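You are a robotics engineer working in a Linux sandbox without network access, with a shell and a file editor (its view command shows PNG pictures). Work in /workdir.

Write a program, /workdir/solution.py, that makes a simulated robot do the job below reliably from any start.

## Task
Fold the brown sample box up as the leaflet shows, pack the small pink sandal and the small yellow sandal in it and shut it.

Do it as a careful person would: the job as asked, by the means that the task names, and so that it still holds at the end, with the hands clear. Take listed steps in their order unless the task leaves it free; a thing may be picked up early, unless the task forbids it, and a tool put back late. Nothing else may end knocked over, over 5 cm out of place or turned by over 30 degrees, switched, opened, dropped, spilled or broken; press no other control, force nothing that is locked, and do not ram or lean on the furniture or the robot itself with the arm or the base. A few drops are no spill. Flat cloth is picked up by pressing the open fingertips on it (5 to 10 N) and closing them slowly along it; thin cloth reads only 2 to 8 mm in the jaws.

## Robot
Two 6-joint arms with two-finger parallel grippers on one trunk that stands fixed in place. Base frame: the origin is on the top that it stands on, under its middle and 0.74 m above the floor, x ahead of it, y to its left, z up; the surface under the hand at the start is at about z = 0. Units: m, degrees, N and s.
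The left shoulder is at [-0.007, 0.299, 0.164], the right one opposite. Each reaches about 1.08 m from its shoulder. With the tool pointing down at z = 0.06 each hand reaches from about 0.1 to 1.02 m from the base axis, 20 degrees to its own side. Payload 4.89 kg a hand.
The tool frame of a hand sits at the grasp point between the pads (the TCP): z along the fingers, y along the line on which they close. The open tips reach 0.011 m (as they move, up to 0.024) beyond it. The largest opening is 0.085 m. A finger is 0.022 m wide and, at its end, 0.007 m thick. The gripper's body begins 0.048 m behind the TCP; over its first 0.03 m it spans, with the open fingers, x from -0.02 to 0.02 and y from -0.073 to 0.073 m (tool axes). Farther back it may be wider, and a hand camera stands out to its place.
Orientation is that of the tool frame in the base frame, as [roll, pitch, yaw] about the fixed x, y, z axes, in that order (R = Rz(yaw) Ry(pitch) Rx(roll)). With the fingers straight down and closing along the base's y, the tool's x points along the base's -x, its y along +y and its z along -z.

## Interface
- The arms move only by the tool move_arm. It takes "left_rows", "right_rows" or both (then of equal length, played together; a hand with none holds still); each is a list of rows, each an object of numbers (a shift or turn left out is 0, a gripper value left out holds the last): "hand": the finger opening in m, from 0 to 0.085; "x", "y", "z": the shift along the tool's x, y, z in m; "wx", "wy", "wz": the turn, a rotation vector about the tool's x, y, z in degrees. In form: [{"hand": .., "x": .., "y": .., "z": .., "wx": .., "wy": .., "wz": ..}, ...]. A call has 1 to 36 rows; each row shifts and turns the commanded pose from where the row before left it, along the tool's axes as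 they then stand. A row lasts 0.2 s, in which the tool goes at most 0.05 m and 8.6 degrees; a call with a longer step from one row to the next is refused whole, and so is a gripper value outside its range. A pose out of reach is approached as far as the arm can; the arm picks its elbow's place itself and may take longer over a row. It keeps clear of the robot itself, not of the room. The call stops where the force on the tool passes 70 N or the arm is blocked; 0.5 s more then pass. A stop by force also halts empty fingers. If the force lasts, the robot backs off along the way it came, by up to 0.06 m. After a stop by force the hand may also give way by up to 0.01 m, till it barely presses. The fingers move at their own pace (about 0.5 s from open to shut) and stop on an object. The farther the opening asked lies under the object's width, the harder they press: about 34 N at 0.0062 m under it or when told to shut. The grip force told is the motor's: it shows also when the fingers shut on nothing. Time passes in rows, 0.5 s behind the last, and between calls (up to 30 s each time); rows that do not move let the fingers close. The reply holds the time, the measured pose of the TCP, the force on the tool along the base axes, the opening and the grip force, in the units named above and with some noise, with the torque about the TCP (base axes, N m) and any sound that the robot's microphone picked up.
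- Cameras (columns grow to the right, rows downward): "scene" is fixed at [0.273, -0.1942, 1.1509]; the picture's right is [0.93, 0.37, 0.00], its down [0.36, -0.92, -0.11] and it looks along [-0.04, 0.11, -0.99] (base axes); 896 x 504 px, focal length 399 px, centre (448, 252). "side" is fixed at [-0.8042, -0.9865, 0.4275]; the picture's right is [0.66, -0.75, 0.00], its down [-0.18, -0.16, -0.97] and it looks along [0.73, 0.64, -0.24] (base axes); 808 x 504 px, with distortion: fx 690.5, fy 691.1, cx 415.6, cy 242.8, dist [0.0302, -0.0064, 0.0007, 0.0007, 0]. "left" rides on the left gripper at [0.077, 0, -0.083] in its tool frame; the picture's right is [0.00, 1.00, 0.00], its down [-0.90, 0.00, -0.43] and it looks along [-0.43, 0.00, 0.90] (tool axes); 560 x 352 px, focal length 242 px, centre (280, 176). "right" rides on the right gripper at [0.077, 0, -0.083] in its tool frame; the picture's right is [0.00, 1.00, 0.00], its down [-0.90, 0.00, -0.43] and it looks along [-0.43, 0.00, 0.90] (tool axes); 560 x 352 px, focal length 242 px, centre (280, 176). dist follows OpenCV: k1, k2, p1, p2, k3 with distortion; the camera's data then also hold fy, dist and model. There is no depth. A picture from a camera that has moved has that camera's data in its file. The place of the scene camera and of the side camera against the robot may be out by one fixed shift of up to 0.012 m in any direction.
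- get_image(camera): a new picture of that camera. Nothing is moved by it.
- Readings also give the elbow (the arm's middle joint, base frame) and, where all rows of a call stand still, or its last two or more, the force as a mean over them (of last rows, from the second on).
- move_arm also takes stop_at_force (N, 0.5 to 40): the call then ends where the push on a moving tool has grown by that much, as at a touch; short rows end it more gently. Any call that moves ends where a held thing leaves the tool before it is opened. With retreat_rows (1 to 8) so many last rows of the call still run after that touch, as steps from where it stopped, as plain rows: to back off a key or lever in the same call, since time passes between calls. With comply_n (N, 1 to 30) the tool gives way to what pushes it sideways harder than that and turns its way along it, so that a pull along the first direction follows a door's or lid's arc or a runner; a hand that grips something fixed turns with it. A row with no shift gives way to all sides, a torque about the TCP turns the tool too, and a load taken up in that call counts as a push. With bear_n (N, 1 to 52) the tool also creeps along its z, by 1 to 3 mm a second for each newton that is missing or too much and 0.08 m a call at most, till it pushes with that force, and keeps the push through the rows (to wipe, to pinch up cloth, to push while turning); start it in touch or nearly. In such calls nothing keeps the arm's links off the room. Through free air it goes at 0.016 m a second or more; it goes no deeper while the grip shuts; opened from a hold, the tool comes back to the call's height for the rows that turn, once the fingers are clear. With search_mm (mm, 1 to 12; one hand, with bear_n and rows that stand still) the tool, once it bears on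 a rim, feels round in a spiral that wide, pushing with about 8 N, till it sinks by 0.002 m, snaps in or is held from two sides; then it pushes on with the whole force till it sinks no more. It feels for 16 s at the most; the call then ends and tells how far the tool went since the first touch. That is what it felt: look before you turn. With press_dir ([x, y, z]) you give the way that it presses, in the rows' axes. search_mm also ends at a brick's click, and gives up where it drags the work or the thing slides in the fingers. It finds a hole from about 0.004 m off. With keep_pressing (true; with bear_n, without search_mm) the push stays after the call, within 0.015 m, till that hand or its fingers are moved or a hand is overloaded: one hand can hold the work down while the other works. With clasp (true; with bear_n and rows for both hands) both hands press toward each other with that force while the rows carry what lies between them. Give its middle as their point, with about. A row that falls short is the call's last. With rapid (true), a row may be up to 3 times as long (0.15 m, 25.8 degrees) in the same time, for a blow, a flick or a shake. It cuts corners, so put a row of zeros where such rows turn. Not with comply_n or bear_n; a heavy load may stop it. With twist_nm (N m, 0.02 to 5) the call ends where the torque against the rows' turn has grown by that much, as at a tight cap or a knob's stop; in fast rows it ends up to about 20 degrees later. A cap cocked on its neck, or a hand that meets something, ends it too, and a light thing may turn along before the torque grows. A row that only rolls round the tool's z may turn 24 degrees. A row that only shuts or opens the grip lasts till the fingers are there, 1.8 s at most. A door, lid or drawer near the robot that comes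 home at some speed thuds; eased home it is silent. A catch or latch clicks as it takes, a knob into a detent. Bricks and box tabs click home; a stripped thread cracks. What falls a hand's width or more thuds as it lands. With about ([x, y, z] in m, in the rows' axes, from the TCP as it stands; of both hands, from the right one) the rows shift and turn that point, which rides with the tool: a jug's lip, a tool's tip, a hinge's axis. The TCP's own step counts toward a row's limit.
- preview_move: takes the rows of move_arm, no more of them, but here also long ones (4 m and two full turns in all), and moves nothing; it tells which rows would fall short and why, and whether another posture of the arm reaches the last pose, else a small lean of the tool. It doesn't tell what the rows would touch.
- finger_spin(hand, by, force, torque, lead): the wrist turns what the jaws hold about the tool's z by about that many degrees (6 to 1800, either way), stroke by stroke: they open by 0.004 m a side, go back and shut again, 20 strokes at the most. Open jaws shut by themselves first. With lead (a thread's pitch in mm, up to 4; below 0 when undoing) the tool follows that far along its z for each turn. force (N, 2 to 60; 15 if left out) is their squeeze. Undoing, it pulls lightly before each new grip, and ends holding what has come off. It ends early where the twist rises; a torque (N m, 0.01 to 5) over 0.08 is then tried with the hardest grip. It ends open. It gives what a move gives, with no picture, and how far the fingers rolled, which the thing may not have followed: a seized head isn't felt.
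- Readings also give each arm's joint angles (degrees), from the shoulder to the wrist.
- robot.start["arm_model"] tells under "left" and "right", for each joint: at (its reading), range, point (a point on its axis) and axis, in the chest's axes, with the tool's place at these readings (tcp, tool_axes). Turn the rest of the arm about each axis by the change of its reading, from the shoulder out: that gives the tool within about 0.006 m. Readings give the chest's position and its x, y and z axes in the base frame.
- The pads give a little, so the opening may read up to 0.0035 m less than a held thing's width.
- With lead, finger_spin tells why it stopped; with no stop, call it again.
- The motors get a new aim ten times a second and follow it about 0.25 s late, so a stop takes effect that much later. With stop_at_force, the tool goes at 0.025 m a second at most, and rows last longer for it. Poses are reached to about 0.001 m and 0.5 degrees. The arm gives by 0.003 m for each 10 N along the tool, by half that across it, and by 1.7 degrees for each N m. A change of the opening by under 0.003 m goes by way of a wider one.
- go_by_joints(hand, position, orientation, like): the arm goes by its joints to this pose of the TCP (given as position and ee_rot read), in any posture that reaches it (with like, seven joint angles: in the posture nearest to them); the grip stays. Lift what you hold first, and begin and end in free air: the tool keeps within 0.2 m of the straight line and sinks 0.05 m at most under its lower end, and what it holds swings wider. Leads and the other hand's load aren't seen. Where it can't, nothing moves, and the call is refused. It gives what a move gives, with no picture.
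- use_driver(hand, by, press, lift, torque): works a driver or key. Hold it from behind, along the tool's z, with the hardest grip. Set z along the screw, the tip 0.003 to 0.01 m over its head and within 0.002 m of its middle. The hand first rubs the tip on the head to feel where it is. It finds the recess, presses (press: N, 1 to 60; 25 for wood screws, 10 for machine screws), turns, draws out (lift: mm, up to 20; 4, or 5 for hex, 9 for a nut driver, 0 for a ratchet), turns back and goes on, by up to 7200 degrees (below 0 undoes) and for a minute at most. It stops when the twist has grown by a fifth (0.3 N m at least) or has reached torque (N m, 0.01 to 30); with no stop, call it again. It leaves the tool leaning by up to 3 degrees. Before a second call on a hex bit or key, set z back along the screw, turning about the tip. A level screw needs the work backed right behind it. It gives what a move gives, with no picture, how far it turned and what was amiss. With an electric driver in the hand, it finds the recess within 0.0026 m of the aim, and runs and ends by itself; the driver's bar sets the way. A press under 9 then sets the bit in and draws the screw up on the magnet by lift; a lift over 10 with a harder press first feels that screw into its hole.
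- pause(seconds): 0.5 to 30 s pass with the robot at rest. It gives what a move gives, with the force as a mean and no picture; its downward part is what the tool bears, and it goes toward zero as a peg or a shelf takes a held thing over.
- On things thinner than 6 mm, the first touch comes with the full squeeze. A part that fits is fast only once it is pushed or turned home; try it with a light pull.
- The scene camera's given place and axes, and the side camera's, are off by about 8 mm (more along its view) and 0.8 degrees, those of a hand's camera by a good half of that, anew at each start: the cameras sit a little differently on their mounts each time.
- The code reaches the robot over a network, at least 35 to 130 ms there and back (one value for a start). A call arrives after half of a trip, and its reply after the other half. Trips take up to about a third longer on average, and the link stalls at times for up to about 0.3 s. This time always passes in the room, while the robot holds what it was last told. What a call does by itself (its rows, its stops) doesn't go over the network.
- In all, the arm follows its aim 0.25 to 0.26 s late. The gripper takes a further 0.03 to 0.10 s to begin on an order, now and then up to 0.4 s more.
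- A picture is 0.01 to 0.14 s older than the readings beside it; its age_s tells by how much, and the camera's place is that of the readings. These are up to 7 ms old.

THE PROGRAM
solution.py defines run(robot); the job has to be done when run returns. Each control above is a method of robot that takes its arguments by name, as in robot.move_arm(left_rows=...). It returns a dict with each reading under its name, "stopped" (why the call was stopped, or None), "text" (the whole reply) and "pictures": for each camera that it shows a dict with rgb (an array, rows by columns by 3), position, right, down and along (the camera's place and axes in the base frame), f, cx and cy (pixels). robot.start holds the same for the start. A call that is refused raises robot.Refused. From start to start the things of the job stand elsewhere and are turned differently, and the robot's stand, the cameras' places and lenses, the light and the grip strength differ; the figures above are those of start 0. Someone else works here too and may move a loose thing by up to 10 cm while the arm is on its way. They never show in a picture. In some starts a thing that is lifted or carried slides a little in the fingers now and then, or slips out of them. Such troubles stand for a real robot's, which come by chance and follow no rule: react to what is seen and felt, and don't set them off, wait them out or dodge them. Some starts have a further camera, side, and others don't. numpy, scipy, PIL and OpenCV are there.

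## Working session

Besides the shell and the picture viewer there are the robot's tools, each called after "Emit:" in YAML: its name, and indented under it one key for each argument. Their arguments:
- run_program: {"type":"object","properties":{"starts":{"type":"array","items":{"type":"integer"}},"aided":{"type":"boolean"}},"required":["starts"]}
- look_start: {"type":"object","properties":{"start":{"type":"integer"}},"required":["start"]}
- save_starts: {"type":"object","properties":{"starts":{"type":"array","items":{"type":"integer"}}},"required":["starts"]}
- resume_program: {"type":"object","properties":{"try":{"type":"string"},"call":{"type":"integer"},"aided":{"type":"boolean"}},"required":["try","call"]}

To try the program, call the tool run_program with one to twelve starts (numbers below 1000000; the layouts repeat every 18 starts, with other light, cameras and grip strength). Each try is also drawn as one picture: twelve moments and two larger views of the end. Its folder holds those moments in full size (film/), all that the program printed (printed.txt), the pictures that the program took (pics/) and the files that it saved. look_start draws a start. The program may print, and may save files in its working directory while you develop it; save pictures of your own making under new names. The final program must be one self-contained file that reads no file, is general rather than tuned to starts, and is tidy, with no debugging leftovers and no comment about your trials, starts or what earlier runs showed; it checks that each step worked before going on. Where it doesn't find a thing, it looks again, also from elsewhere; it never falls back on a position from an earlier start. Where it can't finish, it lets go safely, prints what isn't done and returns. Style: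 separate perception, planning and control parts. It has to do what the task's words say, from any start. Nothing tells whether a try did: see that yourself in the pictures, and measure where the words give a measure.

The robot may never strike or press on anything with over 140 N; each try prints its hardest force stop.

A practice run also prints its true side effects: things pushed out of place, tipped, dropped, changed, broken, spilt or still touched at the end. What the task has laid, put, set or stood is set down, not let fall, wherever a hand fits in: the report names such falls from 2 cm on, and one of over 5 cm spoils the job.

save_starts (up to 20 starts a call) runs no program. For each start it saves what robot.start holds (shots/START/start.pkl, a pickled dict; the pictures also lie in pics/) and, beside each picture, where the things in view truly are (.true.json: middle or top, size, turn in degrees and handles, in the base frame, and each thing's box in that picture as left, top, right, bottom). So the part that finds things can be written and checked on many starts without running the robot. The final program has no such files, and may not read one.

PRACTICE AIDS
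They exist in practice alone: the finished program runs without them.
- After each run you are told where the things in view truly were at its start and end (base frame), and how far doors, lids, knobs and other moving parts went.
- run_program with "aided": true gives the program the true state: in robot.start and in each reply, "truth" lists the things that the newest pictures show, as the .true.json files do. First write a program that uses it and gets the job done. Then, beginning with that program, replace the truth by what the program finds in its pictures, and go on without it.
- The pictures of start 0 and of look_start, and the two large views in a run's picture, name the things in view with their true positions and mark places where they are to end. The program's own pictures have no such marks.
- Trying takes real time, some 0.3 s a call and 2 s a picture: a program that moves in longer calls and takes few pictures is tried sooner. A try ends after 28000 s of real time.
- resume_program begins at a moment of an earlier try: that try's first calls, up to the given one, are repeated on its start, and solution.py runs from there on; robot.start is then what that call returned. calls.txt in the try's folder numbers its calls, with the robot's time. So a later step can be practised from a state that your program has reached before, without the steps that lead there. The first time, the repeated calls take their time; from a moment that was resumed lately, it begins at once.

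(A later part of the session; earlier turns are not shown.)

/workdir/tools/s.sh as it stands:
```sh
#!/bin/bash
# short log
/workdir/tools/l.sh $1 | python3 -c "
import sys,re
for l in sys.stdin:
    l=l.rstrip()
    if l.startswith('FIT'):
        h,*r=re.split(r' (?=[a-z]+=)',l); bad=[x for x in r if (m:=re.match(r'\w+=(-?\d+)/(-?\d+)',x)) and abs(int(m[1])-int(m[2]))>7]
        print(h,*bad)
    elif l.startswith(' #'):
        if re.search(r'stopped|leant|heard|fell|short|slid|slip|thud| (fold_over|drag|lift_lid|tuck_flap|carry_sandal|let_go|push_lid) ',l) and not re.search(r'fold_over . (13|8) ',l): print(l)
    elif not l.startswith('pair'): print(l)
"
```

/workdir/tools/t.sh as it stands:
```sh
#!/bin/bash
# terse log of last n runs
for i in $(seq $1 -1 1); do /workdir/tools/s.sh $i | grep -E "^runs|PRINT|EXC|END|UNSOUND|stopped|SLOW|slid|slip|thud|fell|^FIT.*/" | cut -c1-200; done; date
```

Emit:
run_program:
  starts: [41,39,40,42,45,47,48,49]
  aided: true

```text
start 41: the program ran to its end; ended at 749 s after 424 calls; force stops 0; side effects: none; picture: runs/087_start41/film.png
truly, at the start (base frame, m): brown sample box middle [0.233, -0.234, 0.002], turned 167.0 degrees; small pink sandal middle [0.068, 0.202, 0.015], turned -75.0 degrees; brown sample box inside top [0.232, -0.236, 0.003], turned 167.0 degrees; small yellow sandal middle [0.203, 0.069, 0.015], turned -21.0 degrees; grey t-shirt middle [0.429, -0.019, 0.047]; folded teal t-shirt middle [0.467, -0.724, 0.029], turned -89.0 degrees; box leaflet middle [0.607, -0.296, 0.133], turned -91.0 degrees; folded teal t-shirt middle [0.484, -0.719, 0.009], turned -91.0 degrees; brown sample box inner wall middle [0.272, -0.059, 0.004], turned to 0.7 degrees (shut 90.0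, open 0.0); brown sample box left front ear middle [0.385, -0.153, 0.002], turned to -0.0 degrees (shut 90.0, open 0.0); brown sample box wall top middle [0.265, -0.09, 0.003], turned to 0.8 degrees (shut 90.0, open 0.0); brown sample box front wall middle [0.258, -0.121, 0.002], turned to 0.9 degrees (shut 90.0, open 0.0); brown sample box left lid wing middle [0.299, -0.485, 0.002], turned to 0.0 degrees (shut 90.0, open 0.0); brown sample box left back ear middle [0.335, -0.373, 0.002], turned to 0.4 degrees (shut 90.0, open 0.0); brown sample box left side middle [0.36, -0.263, 0.002], turned to 0.0 degrees (shut 90.0, open 0.0); bent shank middle [0.257, 0.212, 0.035], turned 0.0 degrees
truly, at the end (base frame, m): brown sample box middle [0.19, -0.13, 0.002], turned -143.0 degrees; small pink sandal middle [0.219, -0.109, 0.018], turned 126.0 degrees; small yellow sandal middle [0.166, -0.155, 0.018], turned -53.0 degrees; brown sample box wall top middle [0.14, -0.063, 0.06], turned to 84.6 degrees (shut 90.0, open 0.0); brown sample box lid middle [0.195, -0.136, 0.058], turned to 93.2 degrees (shut 90.0, open 0.0); brown sample box back wall middle [0.243, -0.2, 0.031], turned to 87.9 degrees (shut 90.0, open 0.0); brown sample box front wall middle [0.138, -0.06, 0.031], turned to 89.5 degrees (shut 90.0, open 0.0); brown sample box inner wall middle [0.143, -0.066, 0.032], turned to 94.7 degrees (shut 90.0, open 0.0); brown sample box left back ear middle [0.298, -0.153, 0.031], turned to 89.5 degrees (shut 90.0, open 0.0); brown sample box lid flap middle [0.145, -0.07, 0.032], turned to 86.6 degrees (shut 90.0, open 0.0); brown sample box left front ear middle [0.198, -0.02, 0.031], turned to 89.6 degrees (shut 90.0, open 0.0); brown sample box left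 lid wing middle [0.271, -0.075, 0.035], turned to 89.7 degrees (shut 90.0, open 0.0); brown sample box left side middle [0.272, -0.069, 0.031], turned to 90.0 degrees (shut 90.0, open 0.0); brown sample box right lid wing middle [0.116, -0.191, 0.035], turned to 92.3 degrees (shut 90.0, open 0.0); brown sample box right side middle [0.109, -0.191, 0.031], turned to 89.5 degrees (shut 90.0, open 0.0); grey t-shirt middle [0.429, -0.019, 0.047]
truly, parts that move: brown sample box inner wall turns from 90 (shut) to 0 (open) degrees: 0.7 at the start, 0.1 to 127.3 on the way, 94.7 at the end; brown sample box left front ear turns from 90 (shut) to 0 (open) degrees: -0 at the start, -78.8 to 162 on the way, 89.6 at the end; brown sample box wall top turns from 90 (shut) to 0 (open) degrees: 0.8 at the start, -0.7 to 86.1 on the way, 84.6 at the end; brown sample box front wall turns from 90 (shut) to 0 (open) degrees: 0.9 at the start, -4.8 to 90.5 on the way, 89.5 at the end; brown sample box left lid wing turns from 90 (shut) to 0 (open) degrees: 0 at the start, 0 to 172 on the way, 89.7 at the end; brown sample box left back ear turns from 90 (shut) to 0 (open) degrees: 0.4 at the start, -78.9 to 160.9 on the way, 89.5 at the end; brown sample box left side turns from 90 (shut) to 0 (open) degrees: 0 at the start, 0 to 161.7 on the way, 90 at the end; brown sample box back wall turns from 90 (shut) to 0 (open) degrees: 0 at the start, -6.2 to 90.5 on the way, 87.9 at the end
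Trouble with the step 'raise the back wall': the yellow sandal isn't where it was

start 39: the program ran to its end; ended at 621 s after 371 calls; force stops 0; side effects: none; picture: runs/087_start39/film.png
truly, at the start (base frame, m): brown sample box middle [0.137, -0.218, 0.002], turned 159.0 degrees; small pink sandal middle [0.102, 0.17, 0.015], turned -8.0 degrees; brown sample box inside top [0.136, -0.22, 0.003], turned 159.0 degrees; small yellow sandal middle [0.138, 0.055, 0.015], turned -23.0 degrees; grey t-shirt middle [0.43, -0.019, 0.047]; folded teal t-shirt middle [0.467, -0.724, 0.029], turned -89.0 degrees; folded teal t-shirt middle [0.484, -0.719, 0.009], turned -91.0 degrees; brown sample box left front ear middle [0.299, -0.159, 0.002], turned to -0.0 degrees (shut 90.0, open 0.0); brown sample box inner wall middle [0.201, -0.05, 0.002], turned to -0.0 degrees (shut 90.0, open 0.0); brown sample box wall top middle [0.189, -0.08, 0.002], turned to -0.0 degrees (shut 90.0, open 0.0); box leaflet middle [0.645, -0.304, 0.133], turned -92.0 degrees; brown sample box front wall middle [0.178, -0.11, 0.002], turned to -0.0 degrees (shut 90.0, open 0.0); brown sample box left side middle [0.259, -0.265, 0.002], turned to 0.0 degrees (shut 90.0, open 0.0); bent shank middle [0.257, 0.212, 0.035], turned 0.0 degrees; jewel stud middle [0.438, 0.234, 0.022], turned 0.0 degrees
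truly, at the end (base frame, m): brown sample box middle [0.193, -0.132, 0.002], turned -142.0 degrees; small pink sandal middle [0.167, -0.154, 0.018], turned 128.0 degrees; small yellow sandal middle [0.223, -0.114, 0.018], turned -51.0 degrees; brown sample box wall top middle [0.142, -0.065, 0.06], turned to 81.9 degrees (shut 90.0, open 0.0); brown sample box lid middle [0.197, -0.137, 0.057], turned to 93.9 degrees (shut 90.0, open 0.0); brown sample box back wall middle [0.246, -0.201, 0.031], turned to 87.9 degrees (shut 90.0, open 0.0); brown sample box front wall middle [0.14, -0.063, 0.031], turned to 89.6 degrees (shut 90.0, open 0.0); brown sample box inner wall middle [0.144, -0.068, 0.032], turned to 97.3 degrees (shut 90.0, open 0.0); brown sample box left back ear middle [0.3, -0.154, 0.03], turned to 89.7 degrees (shut 90.0, open 0.0); brown sample box lid flap middle [0.147, -0.072, 0.03], turned to 86.0 degrees (shut 90.0, open 0.0); brown sample box left front ear middle [0.199, -0.022, 0.03], turned to 89.6 degrees (shut 90.0, open 0.0); brown sample box left lid wing middle [0.272, -0.076, 0.034], turned to 89.7 degrees (shut 90.0, open 0.0); brown sample box right back ear middle [0.186, -0.242, 0.031], turned to 89.7 degrees (shut 90.0, open 0.0); brown sample box left side middle [0.273, -0.07, 0.031], turned to 90.4 degrees (shut 90.0, open 0.0); brown sample box right lid wing middle [0.119, -0.194, 0.034], turned to 92.6 degrees (shut 90.0, open 0.0); brown sample box right side middle [0.112, -0.194, 0.031], turned to 89.6 degrees (shut 90.0, open 0.0)
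truly, parts that move: brown sample box left front ear turns from 90 (shut) to 0 (open) degrees: -0 at the start, -78.9 to 160.8 on the way, 89.6 at the end; brown sample box inner wall turns from 90 (shut) to 0 (open) degrees: -0 at the start, -0 to 126.5 on the way, 97.3 at the end; brown sample box wall top turns from 90 (shut) to 0 (open) degrees: -0 at the start, -0.5 to 82.3 on the way, 81.9 at the end; brown sample box front wall turns from 90 (shut) to 0 (open) degrees: -0 at the start, -4 to 90.5 on the way, 89.6 at the end; brown sample box left side turns from 90 (shut) to 0 (open) degrees: 0 at the start, 0 to 161.8 on the way, 90.4 at the end; brown sample box right side turns from 90 (shut) to 0 (open) degrees: 0 at the start, 0 to 162 on the way, 89.6 at the end; brown sample box back wall turns from 90 (shut) to 0 (open) degrees: -0 at the start, -4.2 to 90.5 on the way, 87.9 at the end; brown sample box right front ear turns from 90 (shut) to 0 (open) degrees: -0 at the start, -78.8 to 160.5 on the way, 89.6 at the end

start 40: the program ran to its end; ended at 619 s after 372 calls; force stops 0; side effects: none; picture: runs/087_start40/film.png
truly, at the start (base frame, m): brown sample box middle [0.184, -0.26, 0.002], turned 173.0 degrees; small pink sandal middle [0.038, 0.195, 0.015], turned 5.0 degrees; brown sample box inside top [0.184, -0.262, 0.003], turned 173.0 degrees; small yellow sandal middle [0.106, 0.099, 0.015], turned -174.0 degrees; grey t-shirt middle [0.43, -0.019, 0.047]; brown sample box left lid wing middle [0.274, -0.503, 0.002], turned to 0.0 degrees (shut 90.0, open 0.0); brown sample box left back ear middle [0.3, -0.388, 0.002], turned to 0.0 degrees (shut 90.0, open 0.0); brown sample box left front ear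 middle [0.327, -0.165, 0.002], turned to -0.0 degrees (shut 90.0, open 0.0); box leaflet middle [0.626, -0.286, 0.133], turned -88.0 degrees; folded teal t-shirt middle [0.467, -0.724, 0.029], turned -89.0 degrees; brown sample box left side middle [0.314, -0.276, 0.002], turned to 0.0 degrees (shut 90.0, open 0.0); folded teal t-shirt middle [0.484, -0.719, 0.009], turned -91.0 degrees; brown sample box inner wall middle [0.206, -0.082, 0.002], turned to -0.0 degrees (shut 90.0, open 0.0); jewel stud middle [0.438, 0.234, 0.022], turned 0.0 degrees; brown sample box wall top middle [0.202, -0.113, 0.002], turned to -0.0 degrees (shut 90.0, open 0.0); brown sample box lid middle [0.156, -0.485, 0.002], turned to 0.0 degrees (shut 90.0, open 0.0)
truly, at the end (base frame, m): brown sample box middle [0.192, -0.131, 0.002], turned -143.0 degrees; small pink sandal middle [0.163, -0.152, 0.018], turned 126.0 degrees; brown sample box inside top [0.193, -0.132, 0.003], turned -143.0 degrees; small yellow sandal middle [0.219, -0.11, 0.018], turned 128.0 degrees; brown sample box wall top middle [0.142, -0.063, 0.06], turned to 81.9 degrees (shut 90.0, open 0.0); brown sample box lid middle [0.196, -0.136, 0.057], turned to 93.7 degrees (shut 90.0, open 0.0); brown sample box back wall middle [0.244, -0.201, 0.031], turned to 87.9 degrees (shut 90.0, open 0.0); brown sample box front wall middle [0.14, -0.061, 0.031], turned to 89.6 degrees (shut 90.0, open 0.0); brown sample box inner wall middle [0.144, -0.067, 0.032], turned to 97.3 degrees (shut 90.0, open 0.0); brown sample box left back ear middle [0.299, -0.155, 0.03], turned to 89.6 degrees (shut 90.0, open 0.0); brown sample box lid flap middle [0.147, -0.07, 0.03], turned to 86.2 degrees (shut 90.0, open 0.0);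 brown sample box left front ear middle [0.2, -0.021, 0.03], turned to 89.6 degrees (shut 90.0, open 0.0); brown sample box left lid wing middle [0.272, -0.076, 0.034], turned to 90.0 degrees (shut 90.0, open 0.0); brown sample box right back ear middle [0.183, -0.241, 0.031], turned to 89.7 degrees (shut 90.0, open 0.0); brown sample box left side middle [0.273, -0.07, 0.031], turned to 90.4 degrees (shut 90.0, open 0.0); brown sample box right front ear middle [0.084, -0.107, 0.031], turned to 89.6 degrees (shut 90.0, open 0.0)
truly, parts that move: brown sample box left lid wing turns from 90 (shut) to 0 (open) degrees: 0 at the start, 0 to 172 on the way, 90 at the end; brown sample box left back ear turns from 90 (shut) to 0 (open) degrees: 0 at the start, -78.8 to 159.8 on the way, 89.6 at the end; brown sample box left front ear turns from 90 (shut) to 0 (open) degrees: -0 at the start, -78.8 to 160.4 on the way, 89.6 at the end; brown sample box left side turns from 90 (shut) to 0 (open) degrees: 0 at the start, 0 to 162 on the way, 90.4 at the end; brown sample box inner wall turns from 90 (shut) to 0 (open) degrees: -0 at the start, -0 to 126.7 on the way, 97.3 at the end; brown sample box wall top turns from 90 (shut) to 0 (open) degrees: -0 at the start, -0.6 to 82.9 on the way, 81.9 at the end; brown sample box lid turns from 90 (shut) to 0 (open) degrees: 0 at the start, -0.6 to 93.7 on the way, 93.7 at the end; brown sample box front wall turns from 90 (shut) to 0 (open) degrees: -0 at the start, -5.7 to 90.5 on the way, 89.6 at the end

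start 42: the program ran to its end; ended at 715 s after 426 calls; force stops 0; side effects: none; picture: runs/087_start42/film.png
truly, at the start (base frame, m): brown sample box middle [0.142, -0.188, 0.002], turned -92.0 degrees; small pink sandal middle [0.073, 0.209, 0.015], turned -63.0 degrees; brown sample box inside top [0.144, -0.188, 0.003], turned -92.0 degrees; small yellow sandal middle [0.262, 0.076, 0.015], turned -1.0 degrees; box leaflet middle [0.627, -0.326, 0.133], turned -95.0 degrees; grey t-shirt middle [0.43, -0.019, 0.048]; folded teal t-shirt middle [0.467, -0.724, 0.029], turned -89.0 degrees; brown sample box right lid wing middle [0.368, -0.315, 0.003], turned to -0.0 degrees (shut 90.0, open 0.0); folded teal t-shirt middle [0.484, -0.719, 0.009], turned -91.0 degrees; brown sample box left lid wing middle [0.376, -0.075, 0.003], turned to 0.0 degrees (shut 90.0, open 0.0); brown sample box lid flap middle [0.474, -0.198, 0.005], turned to -0.0 degrees (shut 90.0, open 0.0); jewel stud middle [0.438, 0.234, 0.022], turned 0.0 degrees; brown sample box lid middle [0.368, -0.195, 0.003], turned to 0.3 degrees (shut 90.0, open 0.0); low glitter strap middle [0.524, 0.302, 0.025], turned 0.0 degrees; tall silver strap middle [0.47, 0.302, 0.034], turned 0.0 degrees; brown sample box right back ear middle [0.25, -0.322, 0.002], turned to 0.0 degrees (shut 90.0, open 0.0)
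truly, at the end (base frame, m): brown sample box middle [0.191, -0.132, 0.002], turned -143.0 degrees; small pink sandal middle [0.22, -0.109, 0.018], turned 126.0 degrees; brown sample box inside top [0.192, -0.133, 0.003], turned -143.0 degrees; small yellow sandal middle [0.167, -0.153, 0.018], turned 126.0 degrees; brown sample box wall top middle [0.141, -0.065, 0.06], turned to 82.4 degrees (shut 90.0, open 0.0); brown sample box lid middle [0.195, -0.137, 0.057], turned to 93.6 degrees (shut 90.0, open 0.0); brown sample box back wall middle [0.244, -0.202, 0.031], turned to 87.9 degrees (shut 90.0, open 0.0); brown sample box front wall middle [0.139, -0.063, 0.031], turned to 89.6 degrees (shut 90.0, open 0.0); brown sample box inner wall middle [0.143, -0.068, 0.032], turned to 96.8 degrees (shut 90.0, open 0.0); brown sample box left back ear middle [0.299, -0.155, 0.031], turned to 89.7 degrees (shut 90.0, open 0.0); brown sample box lid flap middle [0.146, -0.072, 0.031], turned to 86.3 degrees (shut 90.0, open 0.0); brown sample box left front ear middle [0.198, -0.022, 0.031], turned to 89.6 degrees (shut 90.0, open 0.0); brown sample box left lid wing middle [0.271, -0.076, 0.035], turned to 90.1 degrees (shut 90.0, open 0.0); brown sample box left side middle [0.272, -0.07, 0.031], turned to 89.9 degrees (shut 90.0, open 0.0); brown sample box right back ear middle [0.184, -0.242, 0.031], turned to 89.8 degrees (shut 90.0, open 0.0); brown sample box right front ear middle [0.083, -0.109, 0.031], turned to 89.6 degrees (shut 90.0, open 0.0)
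truly, parts that move: brown sample box right lid wing turns from 90 (shut) to 0 (open) degrees: -0 at the start, -0 to 172 on the way, 92.3 at the end; brown sample box left lid wing turns from 90 (shut) to 0 (open) degrees: 0 at the start, 0 to 172 on the way, 90.1 at the end; brown sample box lid flap turns from 90 (shut) to 0 (open) degrees: -0 at the start, -0.1 to 124.2 on the way, 86.3 at the end; brown sample box lid turns from 90 (shut) to 0 (open) degrees: 0.3 at the start, -0.3 to 93.6 on the way, 93.6 at the end; brown sample box right back ear turns from 90 (shut) to 0 (open) degrees: 0 at the start, -78.8 to 158.9 on the way, 89.8 at the end; brown sample box front wall turns from 90 (shut) to 0 (open) degrees: -0 at the start, -4.8 to 90.5 on the way, 89.6 at the end; brown sample box left side turns from 90 (shut) to 0 (open) degrees: -0 at the start, -0 to 161.1 on the way, 89.9 at the end; brown sample box wall top turns from 90 (shut) to 0 (open) degrees: 0 at the start, -0.6 to 83.3 on the way, 82.4 at the end
Trouble with the step 'fold the flap': the pink sandal isn't where it was
Trouble with the step 'pack the yellow sandal': the jaws missed the yellow sandal or lost it

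start 45: the program ran to its end; ended at 613 s after 373 calls; force stops 0; side effects: none; picture: runs/087_start45/film.png
truly, at the start (base frame, m): brown sample box middle [0.098, -0.214, 0.002], turned -147.0 degrees; small pink sandal middle [0.143, 0.131, 0.015], turned 178.0 degrees; brown sample box inside top [0.099, -0.215, 0.003], turned -147.0 degrees; small yellow sandal middle [0.21, 0.025, 0.015], turned -12.0 degrees; grey t-shirt middle [0.43, -0.019, 0.047]; folded teal t-shirt middle [0.467, -0.724, 0.029], turned -89.0 degrees; folded teal t-shirt middle [0.484, -0.719, 0.009], turned -91.0 degrees; box leaflet middle [0.61, -0.319, 0.133], turned -93.0 degrees; brown sample box lid flap middle [0.28, -0.492, 0.002], turned to 0.0 degrees (shut 90.0, open 0.0); brown sample box left back ear middle [0.269, -0.237, 0.002], turned to 0.0 degrees (shut 90.0, open 0.0); jewel stud middle [0.438, 0.234, 0.022], turned 0.0 degrees; brown sample box left side middle [0.208, -0.142, 0.002], turned to 0.0 degrees (shut 90.0, open 0.0); brown sample box left lid wing middle [0.324, -0.341, 0.002], turned to 0.0 degrees (shut 90.0, open 0.0); bent shank middle [0.257, 0.212, 0.035], turned 0.0 degrees; brown sample box left front ear middle [0.146, -0.048, 0.002], turned to -0.0 degrees (shut 90.0, open 0.0); tall silver strap middle [0.47, 0.302, 0.034], turned 0.0 degrees
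truly, at the end (base frame, m): brown sample box middle [0.189, -0.132, 0.002], turned -144.0 degrees; small pink sandal middle [0.218, -0.111, 0.018], turned 124.0 degrees; brown sample box inside top [0.19, -0.133, 0.003], turned -144.0 degrees; small yellow sandal middle [0.162, -0.15, 0.018], turned 127.0 degrees; brown sample box wall top middle [0.14, -0.064, 0.06], turned to 84.4 degrees (shut 90.0, open 0.0); brown sample box lid middle [0.194, -0.138, 0.057], turned to 93.6 degrees (shut 90.0, open 0.0); brown sample box back wall middle [0.241, -0.203, 0.031], turned to 87.9 degrees (shut 90.0, open 0.0); brown sample box front wall middle [0.139, -0.062, 0.031], turned to 89.5 degrees (shut 90.0, open 0.0); brown sample box inner wall middle [0.143, -0.067, 0.032], turned to 94.8 degrees (shut 90.0, open 0.0); brown sample box lid flap middle [0.145, -0.071, 0.031], turned to 86.3 degrees (shut 90.0, open 0.0); brown sample box left back ear middle [0.297, -0.158, 0.03], turned to 89.5 degrees (shut 90.0, open 0.0); brown sample box left front ear middle [0.199, -0.022, 0.03], turned to 89.6 degrees (shut 90.0, open 0.0); brown sample box left lid wing middle [0.27, -0.079, 0.035], turned to 90.5 degrees (shut 90.0, open 0.0); brown sample box right front ear middle [0.082, -0.107, 0.031], turned to 89.6 degrees (shut 90.0, open 0.0); brown sample box left side middle [0.272, -0.073, 0.031], turned to 90.3 degrees (shut 90.0, open 0.0); brown sample box right lid wing middle [0.114, -0.192, 0.035], turned to 91.6 degrees (shut 90.0, open 0.0)
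truly, parts that move: brown sample box lid flap turns from 90 (shut) to 0 (open) degrees: 0 at the start, -0.2 to 117.6 on the way, 86.3 at the end; brown sample box left back ear turns from 90 (shut) to 0 (open) degrees: 0 at the start, -78.8 to 160.4 on the way, 89.5 at the end; brown sample box left side turns from 90 (shut) to 0 (open) degrees: 0 at the start, -0.1 to 161.7 on the way, 90.3 at the end; brown sample box left lid wing turns from 90 (shut) to 0 (open) degrees: 0 at the start, 0 to 172 on the way, 90.5 at the end; brown sample box left front ear turns from 90 (shut) to 0 (open) degrees: -0 at the start, -78.8 to 160.3 on the way, 89.6 at the end; brown sample box front wall turns from 90 (shut) to 0 (open) degrees: -0 at the start, -3.3 to 90.5 on the way, 89.5 at the end; brown sample box wall top turns from 90 (shut) to 0 (open) degrees: -0 at the start, -0.6 to 84.6 on the way, 84.4 at the end; brown sample box right side turns from 90 (shut) to 0 (open) degrees: 0 at the start, 0 to 162.3 on the way, 89 at the end

start 47: the program ran to its end; ended at 592 s after 340 calls; force stops 0; side effects: none; picture: runs/087_start47/film.png
truly, at the start (base frame, m): brown sample box middle [0.179, -0.223, 0.002], turned -166.0 degrees; small pink sandal middle [0.042, 0.202, 0.015], turned -178.0 degrees; brown sample box inside top [0.18, -0.225, 0.003], turned -166.0 degrees; small yellow sandal middle [0.196, 0.082, 0.015], turned 2.0 degrees; grey t-shirt middle [0.43, -0.019, 0.047]; box leaflet middle [0.596, -0.331, 0.133], turned -88.0 degrees; brown sample box left front ear middle [0.28, -0.083, 0.002], turned to -0.0 degrees (shut 90.0, open 0.0); jewel stud middle [0.438, 0.234, 0.022], turned 0.0 degrees; brown sample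 box left lid wing middle [0.35, -0.418, 0.002], turned to 0.0 degrees (shut 90.0, open 0.0); brown sample box left side middle [0.306, -0.192, 0.002], turned to 0.0 degrees (shut 90.0, open 0.0); folded teal t-shirt middle [0.467, -0.724, 0.029], turned -89.0 degrees; bent shank middle [0.257, 0.212, 0.035], turned 0.0 degrees; tall silver strap middle [0.47, 0.302, 0.034], turned 0.0 degrees; brown sample box lid flap middle [0.258, -0.546, 0.002], turned to 0.0 degrees (shut 90.0, open 0.0); folded teal t-shirt middle [0.484, -0.719, 0.009], turned -91.0 degrees; low glitter strap middle [0.524, 0.302, 0.025], turned 0.0 degrees
truly, at the end (base frame, m): brown sample box middle [0.126, -0.218, 0.002], turned -115.0 degrees; small pink sandal middle [0.042, 0.202, 0.015], turned -178.0 degrees; brown sample box inside top [0.127, -0.218, 0.003], turned -115.0 degrees; small yellow sandal middle [0.074, 0.135, 0.015], turned -150.0 degrees; brown sample box left lid wing middle [0.375, -0.228, 0.024], turned to 91.8 degrees (shut 90.0, open 0.0); brown sample box left back ear middle [0.23, -0.187, 0.03], turned to 93.1 degrees (shut 90.0, open 0.0); brown sample box right lid wing middle [0.283, -0.424, 0.002], turned to 0.3 degrees (shut 90.0, open 0.0); brown sample box back wall middle [0.231, -0.267, 0.002], turned to -0.2 degrees (shut 90.0, open 0.0); brown sample box lid middle [0.331, -0.314, 0.002], turned to 0.1 degrees (shut 90.0, open 0.0); brown sample box lid flap middle [0.414, -0.353, 0.023], turned to 62.7 degrees (shut 90.0, open 0.0); brown sample box right back ear middle [0.169, -0.318, 0.031], turned to 92.7 degrees (shut 90.0, open 0.0); brown sample box left side middle [0.169, -0.126, 0.031], turned to 90.5 degrees (shut 90.0, open 0.0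); grey t-shirt middle [0.43, -0.019, 0.047]; brown sample box right side middle [0.082, -0.31, 0.031], turned to 88.8 degrees (shut 90.0, open 0.0); brown sample box wall top middle [0.05, -0.182, 0.06], turned to 81.5 degrees (shut 90.0, open 0.0); brown sample box left front ear middle [0.081, -0.117, 0.03], turned to 89.6 degrees (shut 90.0, open 0.0)
truly, parts that move: brown sample box left front ear turns from 90 (shut) to 0 (open) degrees: -0 at the start, -78.4 to 160.6 on the way, 89.6 at the end; brown sample box left lid wing turns from 90 (shut) to 0 (open) degrees: 0 at the start, 0 to 172 on the way, 91.8 at the end; brown sample box left side turns from 90 (shut) to 0 (open) degrees: 0 at the start, 0 to 161.3 on the way, 90.5 at the end; brown sample box lid flap turns from 90 (shut) to 0 (open) degrees: 0 at the start, -0.1 to 122.1 on the way, 62.7 at the end; brown sample box front wall turns from 90 (shut) to 0 (open) degrees: -0 at the start, -5.4 to 90.5 on the way, 89.6 at the end; brown sample box wall top turns from 90 (shut) to 0 (open) degrees: -0 at the start, -0.5 to 81.9 on the way, 81.5 at the end; brown sample box back wall turns from 90 (shut) to 0 (open) degrees: -0 at the start, -4.8 to 1.4 on the way, -0.2 at the end; brown sample box inner wall turns from 90 (shut) to 0 (open) degrees: -0 at the start, -0 to 126.1 on the way, 97.7 at the end
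Trouble with the step 'fold the right wing': the fingertips don't catch the panel's edge
Trouble with the step 'fold the right wing': no room to work on the box
Trouble with the step 'fold the right wing': no room to work on the box
Trouble with the step 'fold the right wing': no room to work on the box

start 48: the program ran to its end; ended at 634 s after 377 calls; force stops 0; side effects: none; picture: runs/087_start48/film.png
truly, at the start (base frame, m): brown sample box middle [0.148, -0.155, 0.002], turned -176.0 degrees; small pink sandal middle [0.216, 0.194, 0.015], turned 172.0 degrees; brown sample box inside top [0.149, -0.157, 0.003], turned -176.0 degrees; small yellow sandal middle [0.211, 0.113, 0.015], turned 2.0 degrees; box leaflet middle [0.638, -0.274, 0.133], turned -90.0 degrees; grey t-shirt middle [0.43, 0.031, 0.047]; brown sample box left lid wing middle [0.285, -0.375, 0.002], turned to 0.0 degrees (shut 90.0, open 0.0); jewel stud middle [0.438, 0.284, 0.022], turned 0.0 degrees; brown sample box left back ear middle [0.287, -0.257, 0.002], turned to 0.0 degrees (shut 90.0, open 0.0); folded teal t-shirt middle [0.467, -0.674, 0.029], turned -89.0 degrees; folded teal t-shirt middle [0.484, -0.669, 0.009], turned -91.0 degrees; tall silver strap middle [0.47, 0.352, 0.034], turned 0.0 degrees; low glitter strap middle [0.524, 0.352, 0.025], turned 0.0 degrees; padded heel pin middle [0.498, 0.436, 0.033], turned 0.0 degrees; brown sample box left side middle [0.279, -0.145, 0.002], turned to 0.0 degrees (shut 90.0, open 0.0); bent shank middle [0.257, 0.262, 0.035], turned 0.0 degrees
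truly, at the end (base frame, m): brown sample box middle [0.191, -0.131, 0.002], turned -143.0 degrees; small pink sandal middle [0.223, -0.115, 0.018], turned 125.0 degrees; brown sample box inside top [0.192, -0.132, 0.003], turned -143.0 degrees; small yellow sandal middle [0.164, -0.15, 0.018], turned 126.0 degrees; brown sample box wall top middle [0.141, -0.064, 0.06], turned to 80.9 degrees (shut 90.0, open 0.0); brown sample box lid middle [0.195, -0.137, 0.059], turned to 92.6 degrees (shut 90.0, open 0.0); brown sample box back wall middle [0.243, -0.201, 0.031], turned to 87.9 degrees (shut 90.0, open 0.0); brown sample box front wall middle [0.139, -0.061, 0.031], turned to 89.6 degrees (shut 90.0, open 0.0); brown sample box inner wall middle [0.143, -0.067, 0.032], turned to 98.3 degrees (shut 90.0, open 0.0); brown sample box lid flap middle [0.146, -0.071, 0.033], turned to 87.2 degrees (shut 90.0, open 0.0); brown sample box left back ear middle [0.298, -0.155, 0.03], turned to 89.5 degrees (shut 90.0, open 0.0); brown sample box left front ear middle [0.198, -0.021, 0.03], turned to 89.6 degrees (shut 90.0, open 0.0); brown sample box left lid wing middle [0.27, -0.076, 0.036], turned to 90.7 degrees (shut 90.0, open 0.0); brown sample box right back ear middle [0.183, -0.241, 0.031], turned to 89.7 degrees (shut 90.0, open 0.0); brown sample box left side middle [0.272, -0.07, 0.031], turned to 90.4 degrees (shut 90.0, open 0.0); brown sample box right front ear middle [0.083, -0.108, 0.031], turned to 89.6 degrees (shut 90.0, open 0.0)
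truly, parts that move: brown sample box left lid wing turns from 90 (shut) to 0 (open) degrees: 0 at the start, 0 to 172 on the way, 90.7 at the end; brown sample box left back ear turns from 90 (shut) to 0 (open) degrees: 0 at the start, -78.9 to 160.3 on the way, 89.5 at the end; brown sample box left side turns from 90 (shut) to 0 (open) degrees: 0 at the start, 0 to 161.6 on the way, 90.4 at the end; brown sample box front wall turns from 90 (shut) to 0 (open) degrees: -0 at the start, -5.1 to 90.5 on the way, 89.6 at the end; brown sample box wall top turns from 90 (shut) to 0 (open) degrees: -0 at the start, -0.5 to 81.4 on the way, 80.9 at the end; brown sample box right side turns from 90 (shut) to 0 (open) degrees: 0 at the start, 0 to 162.4 on the way, 88.8 at the end; brown sample box left front ear turns from 90 (shut) to 0 (open) degrees: -0 at the start, -78.9 to 159.3 on the way, 89.6 at the end; brown sample box back wall turns from 90 (shut) to 0 (open) degrees: -0 at the start, -3.6 to 90.5 on the way, 87.9 at the end

start 49: the program ran to its end; ended at 650 s after 383 calls; force stops 0; side effects: none; picture: runs/087_start49/film.png
truly, at the start (base frame, m): brown sample box middle [0.231, -0.195, 0.002], turned -179.0 degrees; small pink sandal middle [0.104, 0.17, 0.015], turned -73.0 degrees; brown sample box inside top [0.231, -0.197, 0.004], turned -179.0 degrees; small yellow sandal middle [0.133, 0.05, 0.015], turned 0.0 degrees; grey t-shirt middle [0.43, -0.019, 0.048]; brown sample box left lid wing middle [0.354, -0.424, 0.002], turned to -0.0 degrees (shut 90.0, open 0.0); folded teal t-shirt middle [0.467, -0.724, 0.029], turned -89.0 degrees; box leaflet middle [0.627, -0.297, 0.133], turned -85.0 degrees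; brown sample box left front ear middle [0.36, -0.081, 0.003], turned to 0.4 degrees (shut 90.0, open 0.0); folded teal t-shirt middle [0.484, -0.719, 0.009], turned -91.0 degrees; brown sample box left back ear middle [0.363, -0.306, 0.002], turned to 0.2 degrees (shut 90.0, open 0.0); brown sample box lid flap middle [0.235, -0.528, 0.002], turned to -0.0 degrees (shut 90.0, open 0.0); brown sample box lid middle [0.234, -0.422, 0.002], turned to 0.1 degrees (shut 90.0, open 0.0); brown sample box left side middle [0.362, -0.194, 0.002], turned to 0.0 degrees (shut 90.0, open 0.0); jewel stud middle [0.438, 0.234, 0.022], turned 0.0 degrees; brown sample box inner wall middle [0.229, -0.015, 0.003], turned to 0.0 degrees (shut 90.0, open 0.0)
truly, at the end (base frame, m): brown sample box middle [0.19, -0.132, 0.002], turned -143.0 degrees; brown sample box inside top [0.191, -0.133, 0.003], turned -143.0 degrees; brown sample box wall top middle [0.14, -0.065, 0.06], turned to 81.9 degrees (shut 90.0, open 0.0); brown sample box lid middle [0.194, -0.137, 0.057], turned to 93.9 degrees (shut 90.0, open 0.0); brown sample box back wall middle [0.242, -0.202, 0.031], turned to 87.9 degrees (shut 90.0, open 0.0); brown sample box front wall middle [0.138, -0.062, 0.031], turned to 89.6 degrees (shut 90.0, open 0.0); brown sample box inner wall middle [0.143, -0.068, 0.032], turned to 97.3 degrees (shut 90.0, open 0.0); brown sample box left back ear middle [0.298, -0.156, 0.03], turned to 89.5 degrees (shut 90.0, open 0.0); brown sample box lid flap middle [0.145, -0.071, 0.03], turned to 86.0 degrees (shut 90.0, open 0.0); brown sample box left front ear middle [0.198, -0.022, 0.03], turned to 89.6 degrees (shut 90.0, open 0.0); brown sample box left lid wing middle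 [0.27, -0.077, 0.034], turned to 90.4 degrees (shut 90.0, open 0.0); brown sample box left side middle [0.272, -0.071, 0.031], turned to 90.1 degrees (shut 90.0, open 0.0); brown sample box right lid wing middle [0.115, -0.193, 0.034], turned to 91.8 degrees (shut 90.0, open 0.0); brown sample box right side middle [0.109, -0.192, 0.031], turned to 89.6 degrees (shut 90.0, open 0.0); grey t-shirt middle [0.429, -0.019, 0.047]; bent shank middle [0.257, 0.212, 0.035], turned 0.0 degrees
truly, parts that move: brown sample box left lid wing turns from 90 (shut) to 0 (open) degrees: -0 at the start, -0 to 172 on the way, 90.4 at the end; brown sample box left front ear turns from 90 (shut) to 0 (open) degrees: 0.4 at the start, -78.8 to 160.3 on the way, 89.6 at the end; brown sample box left back ear turns from 90 (shut) to 0 (open) degrees: 0.2 at the start, -78.8 to 159.8 on the way, 89.5 at the end; brown sample box lid flap turns from 90 (shut) to 0 (open) degrees: -0 at the start, -0.2 to 119.5 on the way, 86 at the end; brown sample box lid turns from 90 (shut) to 0 (open) degrees: 0.1 at the start, -0.5 to 93.9 on the way, 93.9 at the end; brown sample box left side turns from 90 (shut) to 0 (open) degrees: 0 at the start, 0 to 161.7 on the way, 90.1 at the end; brown sample box inner wall turns from 90 (shut) to 0 (open) degrees: 0 at the start, 0 to 127.2 on the way, 97.3 at the end; brown sample box front wall turns from 90 (shut) to 0 (open) degrees: 0.3 at the start, -5.5 to 90.5 on the way, 89.6 at the end
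```

```bash
cd /workdir; grep -E '^==|DONE|FAILED|Trouble|UNREACHED|Error' /tmp/mock.txt | cut -c1-120 | tr '\n' ' '; echo; tools/t.sh 8
```

```text
== 0 DONE t492 193 26s == 1 DONE t497 194 24s == 2 DONE t499 198 35s == 3 DONE t494 198 30s == 4 DONE t487 192 32s == 5 DONE t533 200 32s == 6 DONE t533 204 24s == 7 DONE t487 194 18s == 8 DONE t514 201 26s == 9 DONE t501 202 27s == 10 DONE t491 192 20s == 11 DONE t491 192 24s == 12 DONE t514 203 28s == 13 DONE t529 200 24s == 14 DONE t500 195 25s == 15 DONE t501 194 23s == 16 DONE t512 200 21s == 17 DONE t508 198 20s 
runs/087_start39
END #371 t621 14:32:50 bw=88 fw=90 iw=97 lbe=90 lf=86 lfe=90 lid=94 llw=90 ls=90 rbe=90 rfe=90 rlw=93 rs=90 wt=82 shirt=430,-20
runs/087_start40
FIT #153 t268 (159,-129,-3.9) [-2.2 -0.6 0.2] 144 39 [0.9 0.3 0.2] UNSOUND
END #372 t619 14:33:08 bw=88 fw=90 iw=97 lbe=90 lf=86 lfe=90 lid=94 llw=90 ls=90 rbe=90 rfe=90 rlw=92 rs=89 wt=82 shirt=430,-20
runs/087_start41
FIT #143 t264 (202,-134,27.4) [1.4 0.3 -0.1] 337 20 [0.3 0.4 0.1] UNSOUND
PRINT Trouble with the step 'raise the back wall': the yellow sandal isn't where it was
END #424 t748 14:35:05 bw=88 fw=90 iw=95 lbe=90 lf=87 lfe=90 lid=93 llw=90 ls=90 rbe=90 rfe=90 rlw=92 rs=90 wt=85 shirt=428,-20
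runs/087_start42
 #43 drag l 29 [ -58 -113   27] F [ 5 -3 13] w0.2 [-78  48] -2  llw=1 rlw=1 shirt=420,-32 SLOW96
FIT #193 t350 (163,-128,-4.2) [0.2 2.6 -0.1] 226 13 [0.3 0.5 0.1]  rbe=78/93 1.3s
FIT #198 t363 (163,-131,-4.3) [-0.1 0.1 0.0] 229 13 [0.2 0.4 0.1]  rbe=78/93 0.3s
FIT #233 t422 (166,-134,-3.9) [0.4 1.8 0.8] 249 0 [0.3 0.2 0.1]  rbe=78/93 2.5s
FIT #238 t433 (163,-134,-3.6) [-1.9 2.0 1.1] 235 8 [0.3 0.7 0.1]  rbe=78/93 0.3s
FIT #247 t446 (161,-190,45.2) [1.1 1.1 0.0] 277 15 [0.6 0.6 0.2]  rbe=78/93 0.6s
FIT #263 t472 (158,-194,45.6) [2.1 1.4 -0.4] 274 16 [0.5 0.5 0.1]  rbe=78/93 5.4s
PRINT Trouble with the step 'fold the flap': the pink sandal isn't where it was
FIT #272 t490 (159,-194,46.0) [1.8 0.5 0.1] 257 9 [0.4 0.4 0.1]  rbe=78/93 0.5s
FIT #277 t496 (157,-196,46.0) [-0.3 0.7 0.1] 305 1 [0.3 0.3 0.1]  rbe=78/93 0.3s
FIT #294 t520 (157,-195,46.0) [-1.3 1.3 0.3] 286 1 [0.4 0.4 0.1]  rbe=78/93 0.9s
FIT #298 t526 (157,-195,45.9) [-1.8 1.5 0.2] 211 11 [0.7 0.7 0.1]  rbe=78/93 0.5s
FIT #307 t539 (154,-195,65.6) [-2.4 2.2 0.8] 185 11 [0.7 0.6 0.2]  rbe=84/93 0.3s
FIT #324 t565 (156,-195,65.4) [-1.1 0.7 0.2] 169 22 [0.5 0.4 0.1]  rbe=84/93 3.0s
FIT #328 t572 (157,-195,65.9) [-0.9 -0.4 0.6] 189 11 [0.9 0.5 0.1]  rbe=84/93 0.4s
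FIT #337 t589 (191,-129,37.1) [1.0 1.6 0.2] 234 0 [0.6 0.6 0.1]  rbe=85/93 0.6s
PRINT Trouble with the step 'pack the yellow sandal': the jaws missed the yellow sandal or lost it
END #426 t715 14:36:08 bw=88 fw=90 iw=97 lbe=90 lf=86 lfe=90 lid=94 llw=90 ls=90 rbe=90 rfe=90 rlw=92 rs=89 wt=82 shirt=422,-32
runs/087_start45
 #185 roll_front l 9 [-19  75  56] F [-2  2  1] w21.3 [ 0 -2] 0  fw=90 iw=132 lfe=90 ls=88 rfe=90 rs=88 wt=22  stopped in row 8 (left hand): the held thing left the tool; the commanded pose is now the
END #373 t613 14:33:10 bw=88 fw=90 iw=95 lbe=90 lf=86 lfe=90 lid=94 llw=90 ls=90 rbe=90 rfe=90 rlw=92 rs=89 wt=84 shirt=430,-20
runs/087_start47
PRINT Trouble with the step 'fold the right wing': the fingertips don't catch the panel's edge
PRINT Trouble with the step 'fold the right wing': no room to work on the box
PRINT Trouble with the step 'fold the right wing': no room to work on the box
PRINT Trouble with the step 'fold the right wing': no room to work on the box
EXC Failed('fold the right wing') [('run', 2005), ('main', 2008), ('work', 1910), ('persist', 2000), ('persist', 1678)]
END #340 t568 14:33:21 fw=90 iw=98 lbe=93 lf=63 lfe=90 llw=92 ls=90 rbe=93 rfe=90 rs=89 wt=82 shirt=430,-20
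runs/087_start48
FIT #377 t634 (190,-131,36.8) [-0.6 0.2 -0.2] 283 1 [0.4 0.3 0.2]  lbe=99/90 rbe=98/90 1.3s
END #377 t634 14:33:14 bw=88 fw=90 iw=98 lbe=90 lf=87 lfe=90 lid=93 llw=91 ls=90 rbe=90 rfe=90 rlw=92 rs=89 wt=81 shirt=430,32
runs/087_start49
END #383 t650 14:33:29 bw=88 fw=90 iw=97 lbe=90 lf=86 lfe=90 lid=94 llw=90 ls=90 rbe=90 rfe=90 rlw=92 rs=90 wt=82 shirt=428,-20
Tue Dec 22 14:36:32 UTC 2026
```

```bash
cd /workdir; sed -n '/STEP fold the right wing/,$p' runs/087_start47/log.txt | cut -c1-130 | grep -v '^pair -0.005' | head -90
```

```text
STEP fold the right wing #253 t446 14:30:22 (152,-196,45.5) [-2.0 0.9 0.2]
pair -0.004 ('right', 5, 433) 1.3s
pair -0.004 ('right', 5, 433) 0.8s
pair -0.003 ('right', 5, 433) 0.8s
 #254 reach l 18 [457 242 297] F [0 0 0] w0.0 [ 2 -1] 0   
 #255 reach r 13 [117  -2 110] F [0 0 0] w70.3 [ 2 -1] 0   
FIT #258 t464 (155,-194,45.3) [1.5 -0.2 0.1] 155 0 [0.8 0.8 0.1]  fw=90/90 wt=85/82 iw=95/98 lf=63/63 ls=91/90 llw=93/92 lfe=90/90
 #259 carry r 2 [116  -1  51] F [0 0 0] w70.6 [-2  0] 0   
 #260 carry r 5 [101   0  50] F [ 0 -1  0] w2.9 [0 0] 0  ls=91 
 #261 carry r 4 [101   0  50] F [0 0 0] w2.9 [ 0 -1] 0   
 #262 carry r 6 [117  -1 120] F [0 1 0] w70.0 [ 0 -1] 0   
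pair -0.003 ('right', 5, 433) 1.8s
 #263 reach r 11 [-160 -267  114] F [-1  0 -1] w0.0 [ 0 -1] 0   
 #264 reach l 21 [  76 -163  109] F [0 0 0] w0.0 [ 0 -1] 0   
FIT #267 t479 (123,-218,65.3) [-1.2 2.6 0.3] 241 1 [0.8 0.4 0.1]  fw=90/90 wt=85/82 iw=95/98 lf=64/63 ls=91/91 llw=93/92 lfe=90/90
 #268 pin l 2 [  55 -176   34] F [0 1 0] w0.0 [ 1 -3] 0   
 #269 pin l 3 [  56 -176   28] F [ 3  1 14] w0.0 [ 1 -3] 0   
 #270 pin l 2 [  56 -175   27] F [ 7  8 37] w0.0 [ 1 -3] 0   
 #271 prise_edge r 5 [-161 -268   32] F [ 0 -1  1] w0.0 [ 1 -3] 0   
 #272 prise_edge r 3 [-162 -268   31] F [0 0 0] w0.0 [ 1 -3] 0    right hand out of reach, approached as far as the arm can: row 1
 #273 raise_panel r 2 [-160 -267   30] F [-0.   0.3  0.1] w0.0 [ 1 -3] 0   
 #274 raise_panel r 14 [-160 -267   30] F [-0.7 -0.3 -0.5] w0.0 [ 1 -3] 0    right hand out of reach, approached as far as the arm
 #275 raise_panel r 1 [-160 -267   69] F [-0.1 -0.6 -1.3] w0.0 [ 1 -3] 0   
 #276 prise_edge r 3 [-160 -266   32] F [0 0 0] w0.0 [ 1 -3] 0   
 #277 prise_edge r 3 [-160 -267   30] F [-1  0  0] w0.0 [ 1 -3] 0    right hand out of reach, approached as far as the arm can: ro
 #278 raise_panel r 2 [-160 -268   31] F [0.2 0.8 0.4] w0.0 [ 1 -3] 0   
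 #279 raise_panel r 14 [-160 -268   30] F [-0.  -0.2 -0.3] w0.0 [ 1 -3] 0    right hand out of reach, approached as far as the arm
 #280 raise_panel r 1 [-159 -268   70] F [-0.8  0.2  0.1] w0.0 [ 1 -3] 0   
 #281 prise_edge r 3 [-159 -266   34] F [0 0 0] w0.0 [ 1 -3] 0    right hand out of reach, approached as far as the arm can: row 1
 #282 prise_edge r 4 [-159 -266   32] F [0 0 0] w0.0 [ 1 -3] 0    right hand out of reach, approached as far as the arm can: row 2
 #283 raise_panel r 2 [-161 -268   31] F [-0.2  0.5 -0.1] w0.0 [ 1 -3] 0   
 #284 raise_panel r 14 [-161 -268   31] F [ 0.7  0.3 -0.6] w0.0 [ 1 -3] 0    right hand out of reach, approached as far as the arm
 #285 raise_panel r 1 [-160 -267   69] F [-0.3  0.4  0.9] w0.0 [ 1 -3] 0   
 #286 prise_edge r 3 [-161 -267   32] F [ 0 -1  1] w0.0 [ 1 -3] 0   
 #287 prise_edge r 3 [-160 -267   30] F [-1 -1  1] w0.0 [ 1 -3] 0    right hand out of reach, approached as far as the arm can: ro
 #288 raise_panel r 2 [-160 -268   30] F [ 0.4 -0.  -0.1] w0.0 [ 1 -3] 0   
 #289 raise_panel r 14 [-158 -268   29] F [-0.4 -0.8 -0.1] w0.0 [ 1 -3] 0  ls=90  right hand out of reach, approached as far as th
 #290 raise_panel r 2 [-161 -267   70] F [-0.1  0.3 -0.7] w0.0 [ 1 -3] 0   
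 #291 prise_edge r 3 [-161 -268   32] F [0 0 1] w0.0 [ 1 -3] 0   
 #292 prise_edge r 3 [-161 -268   31] F [0 1 0] w0.0 [ 1 -3] 0    right hand out of reach, approached as far as the arm can: row 2
 #293 raise_panel r 2 [-160 -267   30] F [-0.3 -0.3  0.2] w0.0 [ 1 -3] 0   
 #294 raise_panel r 14 [-160 -268   30] F [-0.7  0.9  0.4] w0.0 [ 1 -3] 0    right hand out of reach, approached as far as the arm
 #295 raise_panel r 1 [-160 -267   71] F [0.  0.1 0.4] w0.0 [ 1 -3] 0   
 #296 prise_edge r 3 [-159 -267   32] F [0 1 0] w0.0 [ 1 -3] 0   
 #297 prise_edge r 3 [-159 -267   32] F [ 0 -1 -1] w0.0 [ 1 -3] 0    right hand out of reach, approached as far as the arm can: ro
 #298 raise_panel r 2 [-161 -268   30] F [-0.1  0.5  0.6] w0.0 [ 1 -3] 0   
 #299 raise_panel r 14 [-161 -267   30] F [-0.2  0.   0.7] w0.0 [ 1 -3] 0    right hand out of reach, approached as far as the arm
 #300 raise_panel r 1 [-160 -265   70] F [-0.  -0.7 -0.9] w0.0 [ 1 -3] 0   
PRINT Trouble with the step 'fold the right wing': the fingertips don't catch the panel's edge
 #301 let_go r 3 [-160 -267  151] F [ 1 -1  0] w0.0 [ 1 -3] 0   
 #302 let_go l 4 [  55 -176  133] F [-1  0  1] w0.0 [ 1 -3] 0   
FIT #305 t513 (125,-218,65.0) [-0.5 0.7 0.2] 286 0 [0.6 0.4 0.1]  fw=87/90 wt=85/82 iw=95/98 lf=63/63 ls=91/90 llw=93/92 lfe=90/90
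STEP fold the right wing #305 t513 14:31:23 (125,-218,65.0) [-0.5 0.7 0.2]
pair -0.004 ('right', 5, 433) 1.0s
pair -0.004 ('right', 5, 433) 2.0s
pair -0.003 ('right', 5, 433) 2.3s
pair -0.003 ('right', 5, 433) 1.2s
 #306 reach r 2 [-162 -268  116] F [ 0 -1  0] w0.0 [ 0 -1] 0   
 #307 reach l 2 [  76 -165  106] F [0 0 0] w0.0 [ 0 -1] 0   
FIT #310 t530 (124,-218,65.2) [-0.9 2.0 0.4] 247 0 [0.8 0.5 0.1]  fw=87/90 wt=85/82 iw=95/98 lf=64/63 ls=91/90 llw=94/92 lfe=90/90
 #311 pin l 2 [  52 -176   34] F [2 0 0] w0.0 [ 1 -2] 0   
 #312 pin l 3 [  54 -175   28] F [ 1  3 13] w0.0 [ 1 -2] 0   
 #313 pin l 2 [  54 -175   27] F [ 4  9 33] w0.0 [ 1 -2] 0   
 #314 pin l 1 [  54 -175   27] F [ 9 11 40] w0.0 [ 1 -2] 0   
 #315 prise_edge r 5 [-159 -269   30] F [ 0 -1  0] w0.0 [ 1 -2] 0   
 #316 prise_edge r 3 [-159 -269   29] F [0 0 0] w0.0 [ 1 -2] 0   
 #317 raise_panel r 2 [-160 -268   30] F [0.  0.  0.7] w0.0 [ 1 -2] 0   
 #318 raise_panel r 14 [-160 -268   29] F [ 0.2 -0.   0.2] w0.0 [ 1 -2] 0    right hand out of reach, approached as far as the arm
 #319 raise_panel r 2 [-160 -266   70] F [-0.4 -1.  -0.5] w0.0 [ 1 -2] 0   
 #320 prise_edge r 3 [-160 -266   33] F [1 0 0] w0.0 [ 1 -2] 0   
 #321 prise_edge r 3 [-160 -266   33] F [0 1 0] w0.0 [ 1 -2] 0    right hand out of reach, approached as far as the arm can: row 1
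 #322 raise_panel r 2 [-161 -268   30] F [-0.3  0.5 -0.1] w0.0 [ 1 -2] 0   
 #323 raise_panel r 14 [-161 -268   30] F [-1.2  1.2  0. ] w0.0 [ 1 -2] 0    right hand out of reach, approached as far as the arm
 #324 fold_over r 21 [ -60 -267   27] F [0 2 4] w0.0 [ 1 -2] 0   
 #325 fold_over r 13 [-142 -267  111] F [1 1 0] w0.0 [ 1 -2] 0   
 #326 unpin l 4 [  73 -166  109] F [ 0 -1  0] w0.0 [ 1 -2] 0   
FIT #329 t553 (125,-219,65.0) [-1.1 0.5 0.2] 248 1 [0.6 0.4 0.1]  fw=87/90 wt=85/82 iw=95/98 lf=64/63 ls=91/90 llw=94/92 lfe=90/90
STEP fold the right wing #329 t553 14:32:09 (125,-219,65.0) [-1.1 0.5 0.2]
pair -0.004 ('right', 5, 433) 1.2s
pair -0.004 ('right', 5, 433) 1.2s
pair -0.003 ('right', 5, 433) 1.2s
PRINT Trouble with the step 'fold the right wing': no room to work on the box
 #330 let_go r 2 [-141 -267  150] F [0 0 0] w0.0 [1 0] 0   
 #331 let_go l 2 [  73 -165  149] F [0 0 0] w0.0 [1 0] 0   
FIT #334 t568 (124,-218,65.0) [-0.9 1.4 0.2] 308 0 [0.6 0.4 0.1]  fw=88/90 wt=85/82 iw=95/98 lf=62/63 ls=92/90 llw=94/92 lfe=90/90
STEP fold the right wing #334 t568 14:32:33 (124,-218,65.0) [-0.9 1.4 0.2]
pair -0.004 ('right', 5, 433) 1.2s
pair -0.004 ('right', 5, 433) 1.7s
pair -0.003 ('right', 5, 433) 1.2s
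PRINT Trouble with the step 'fold the right wing': no room to work on the box
```

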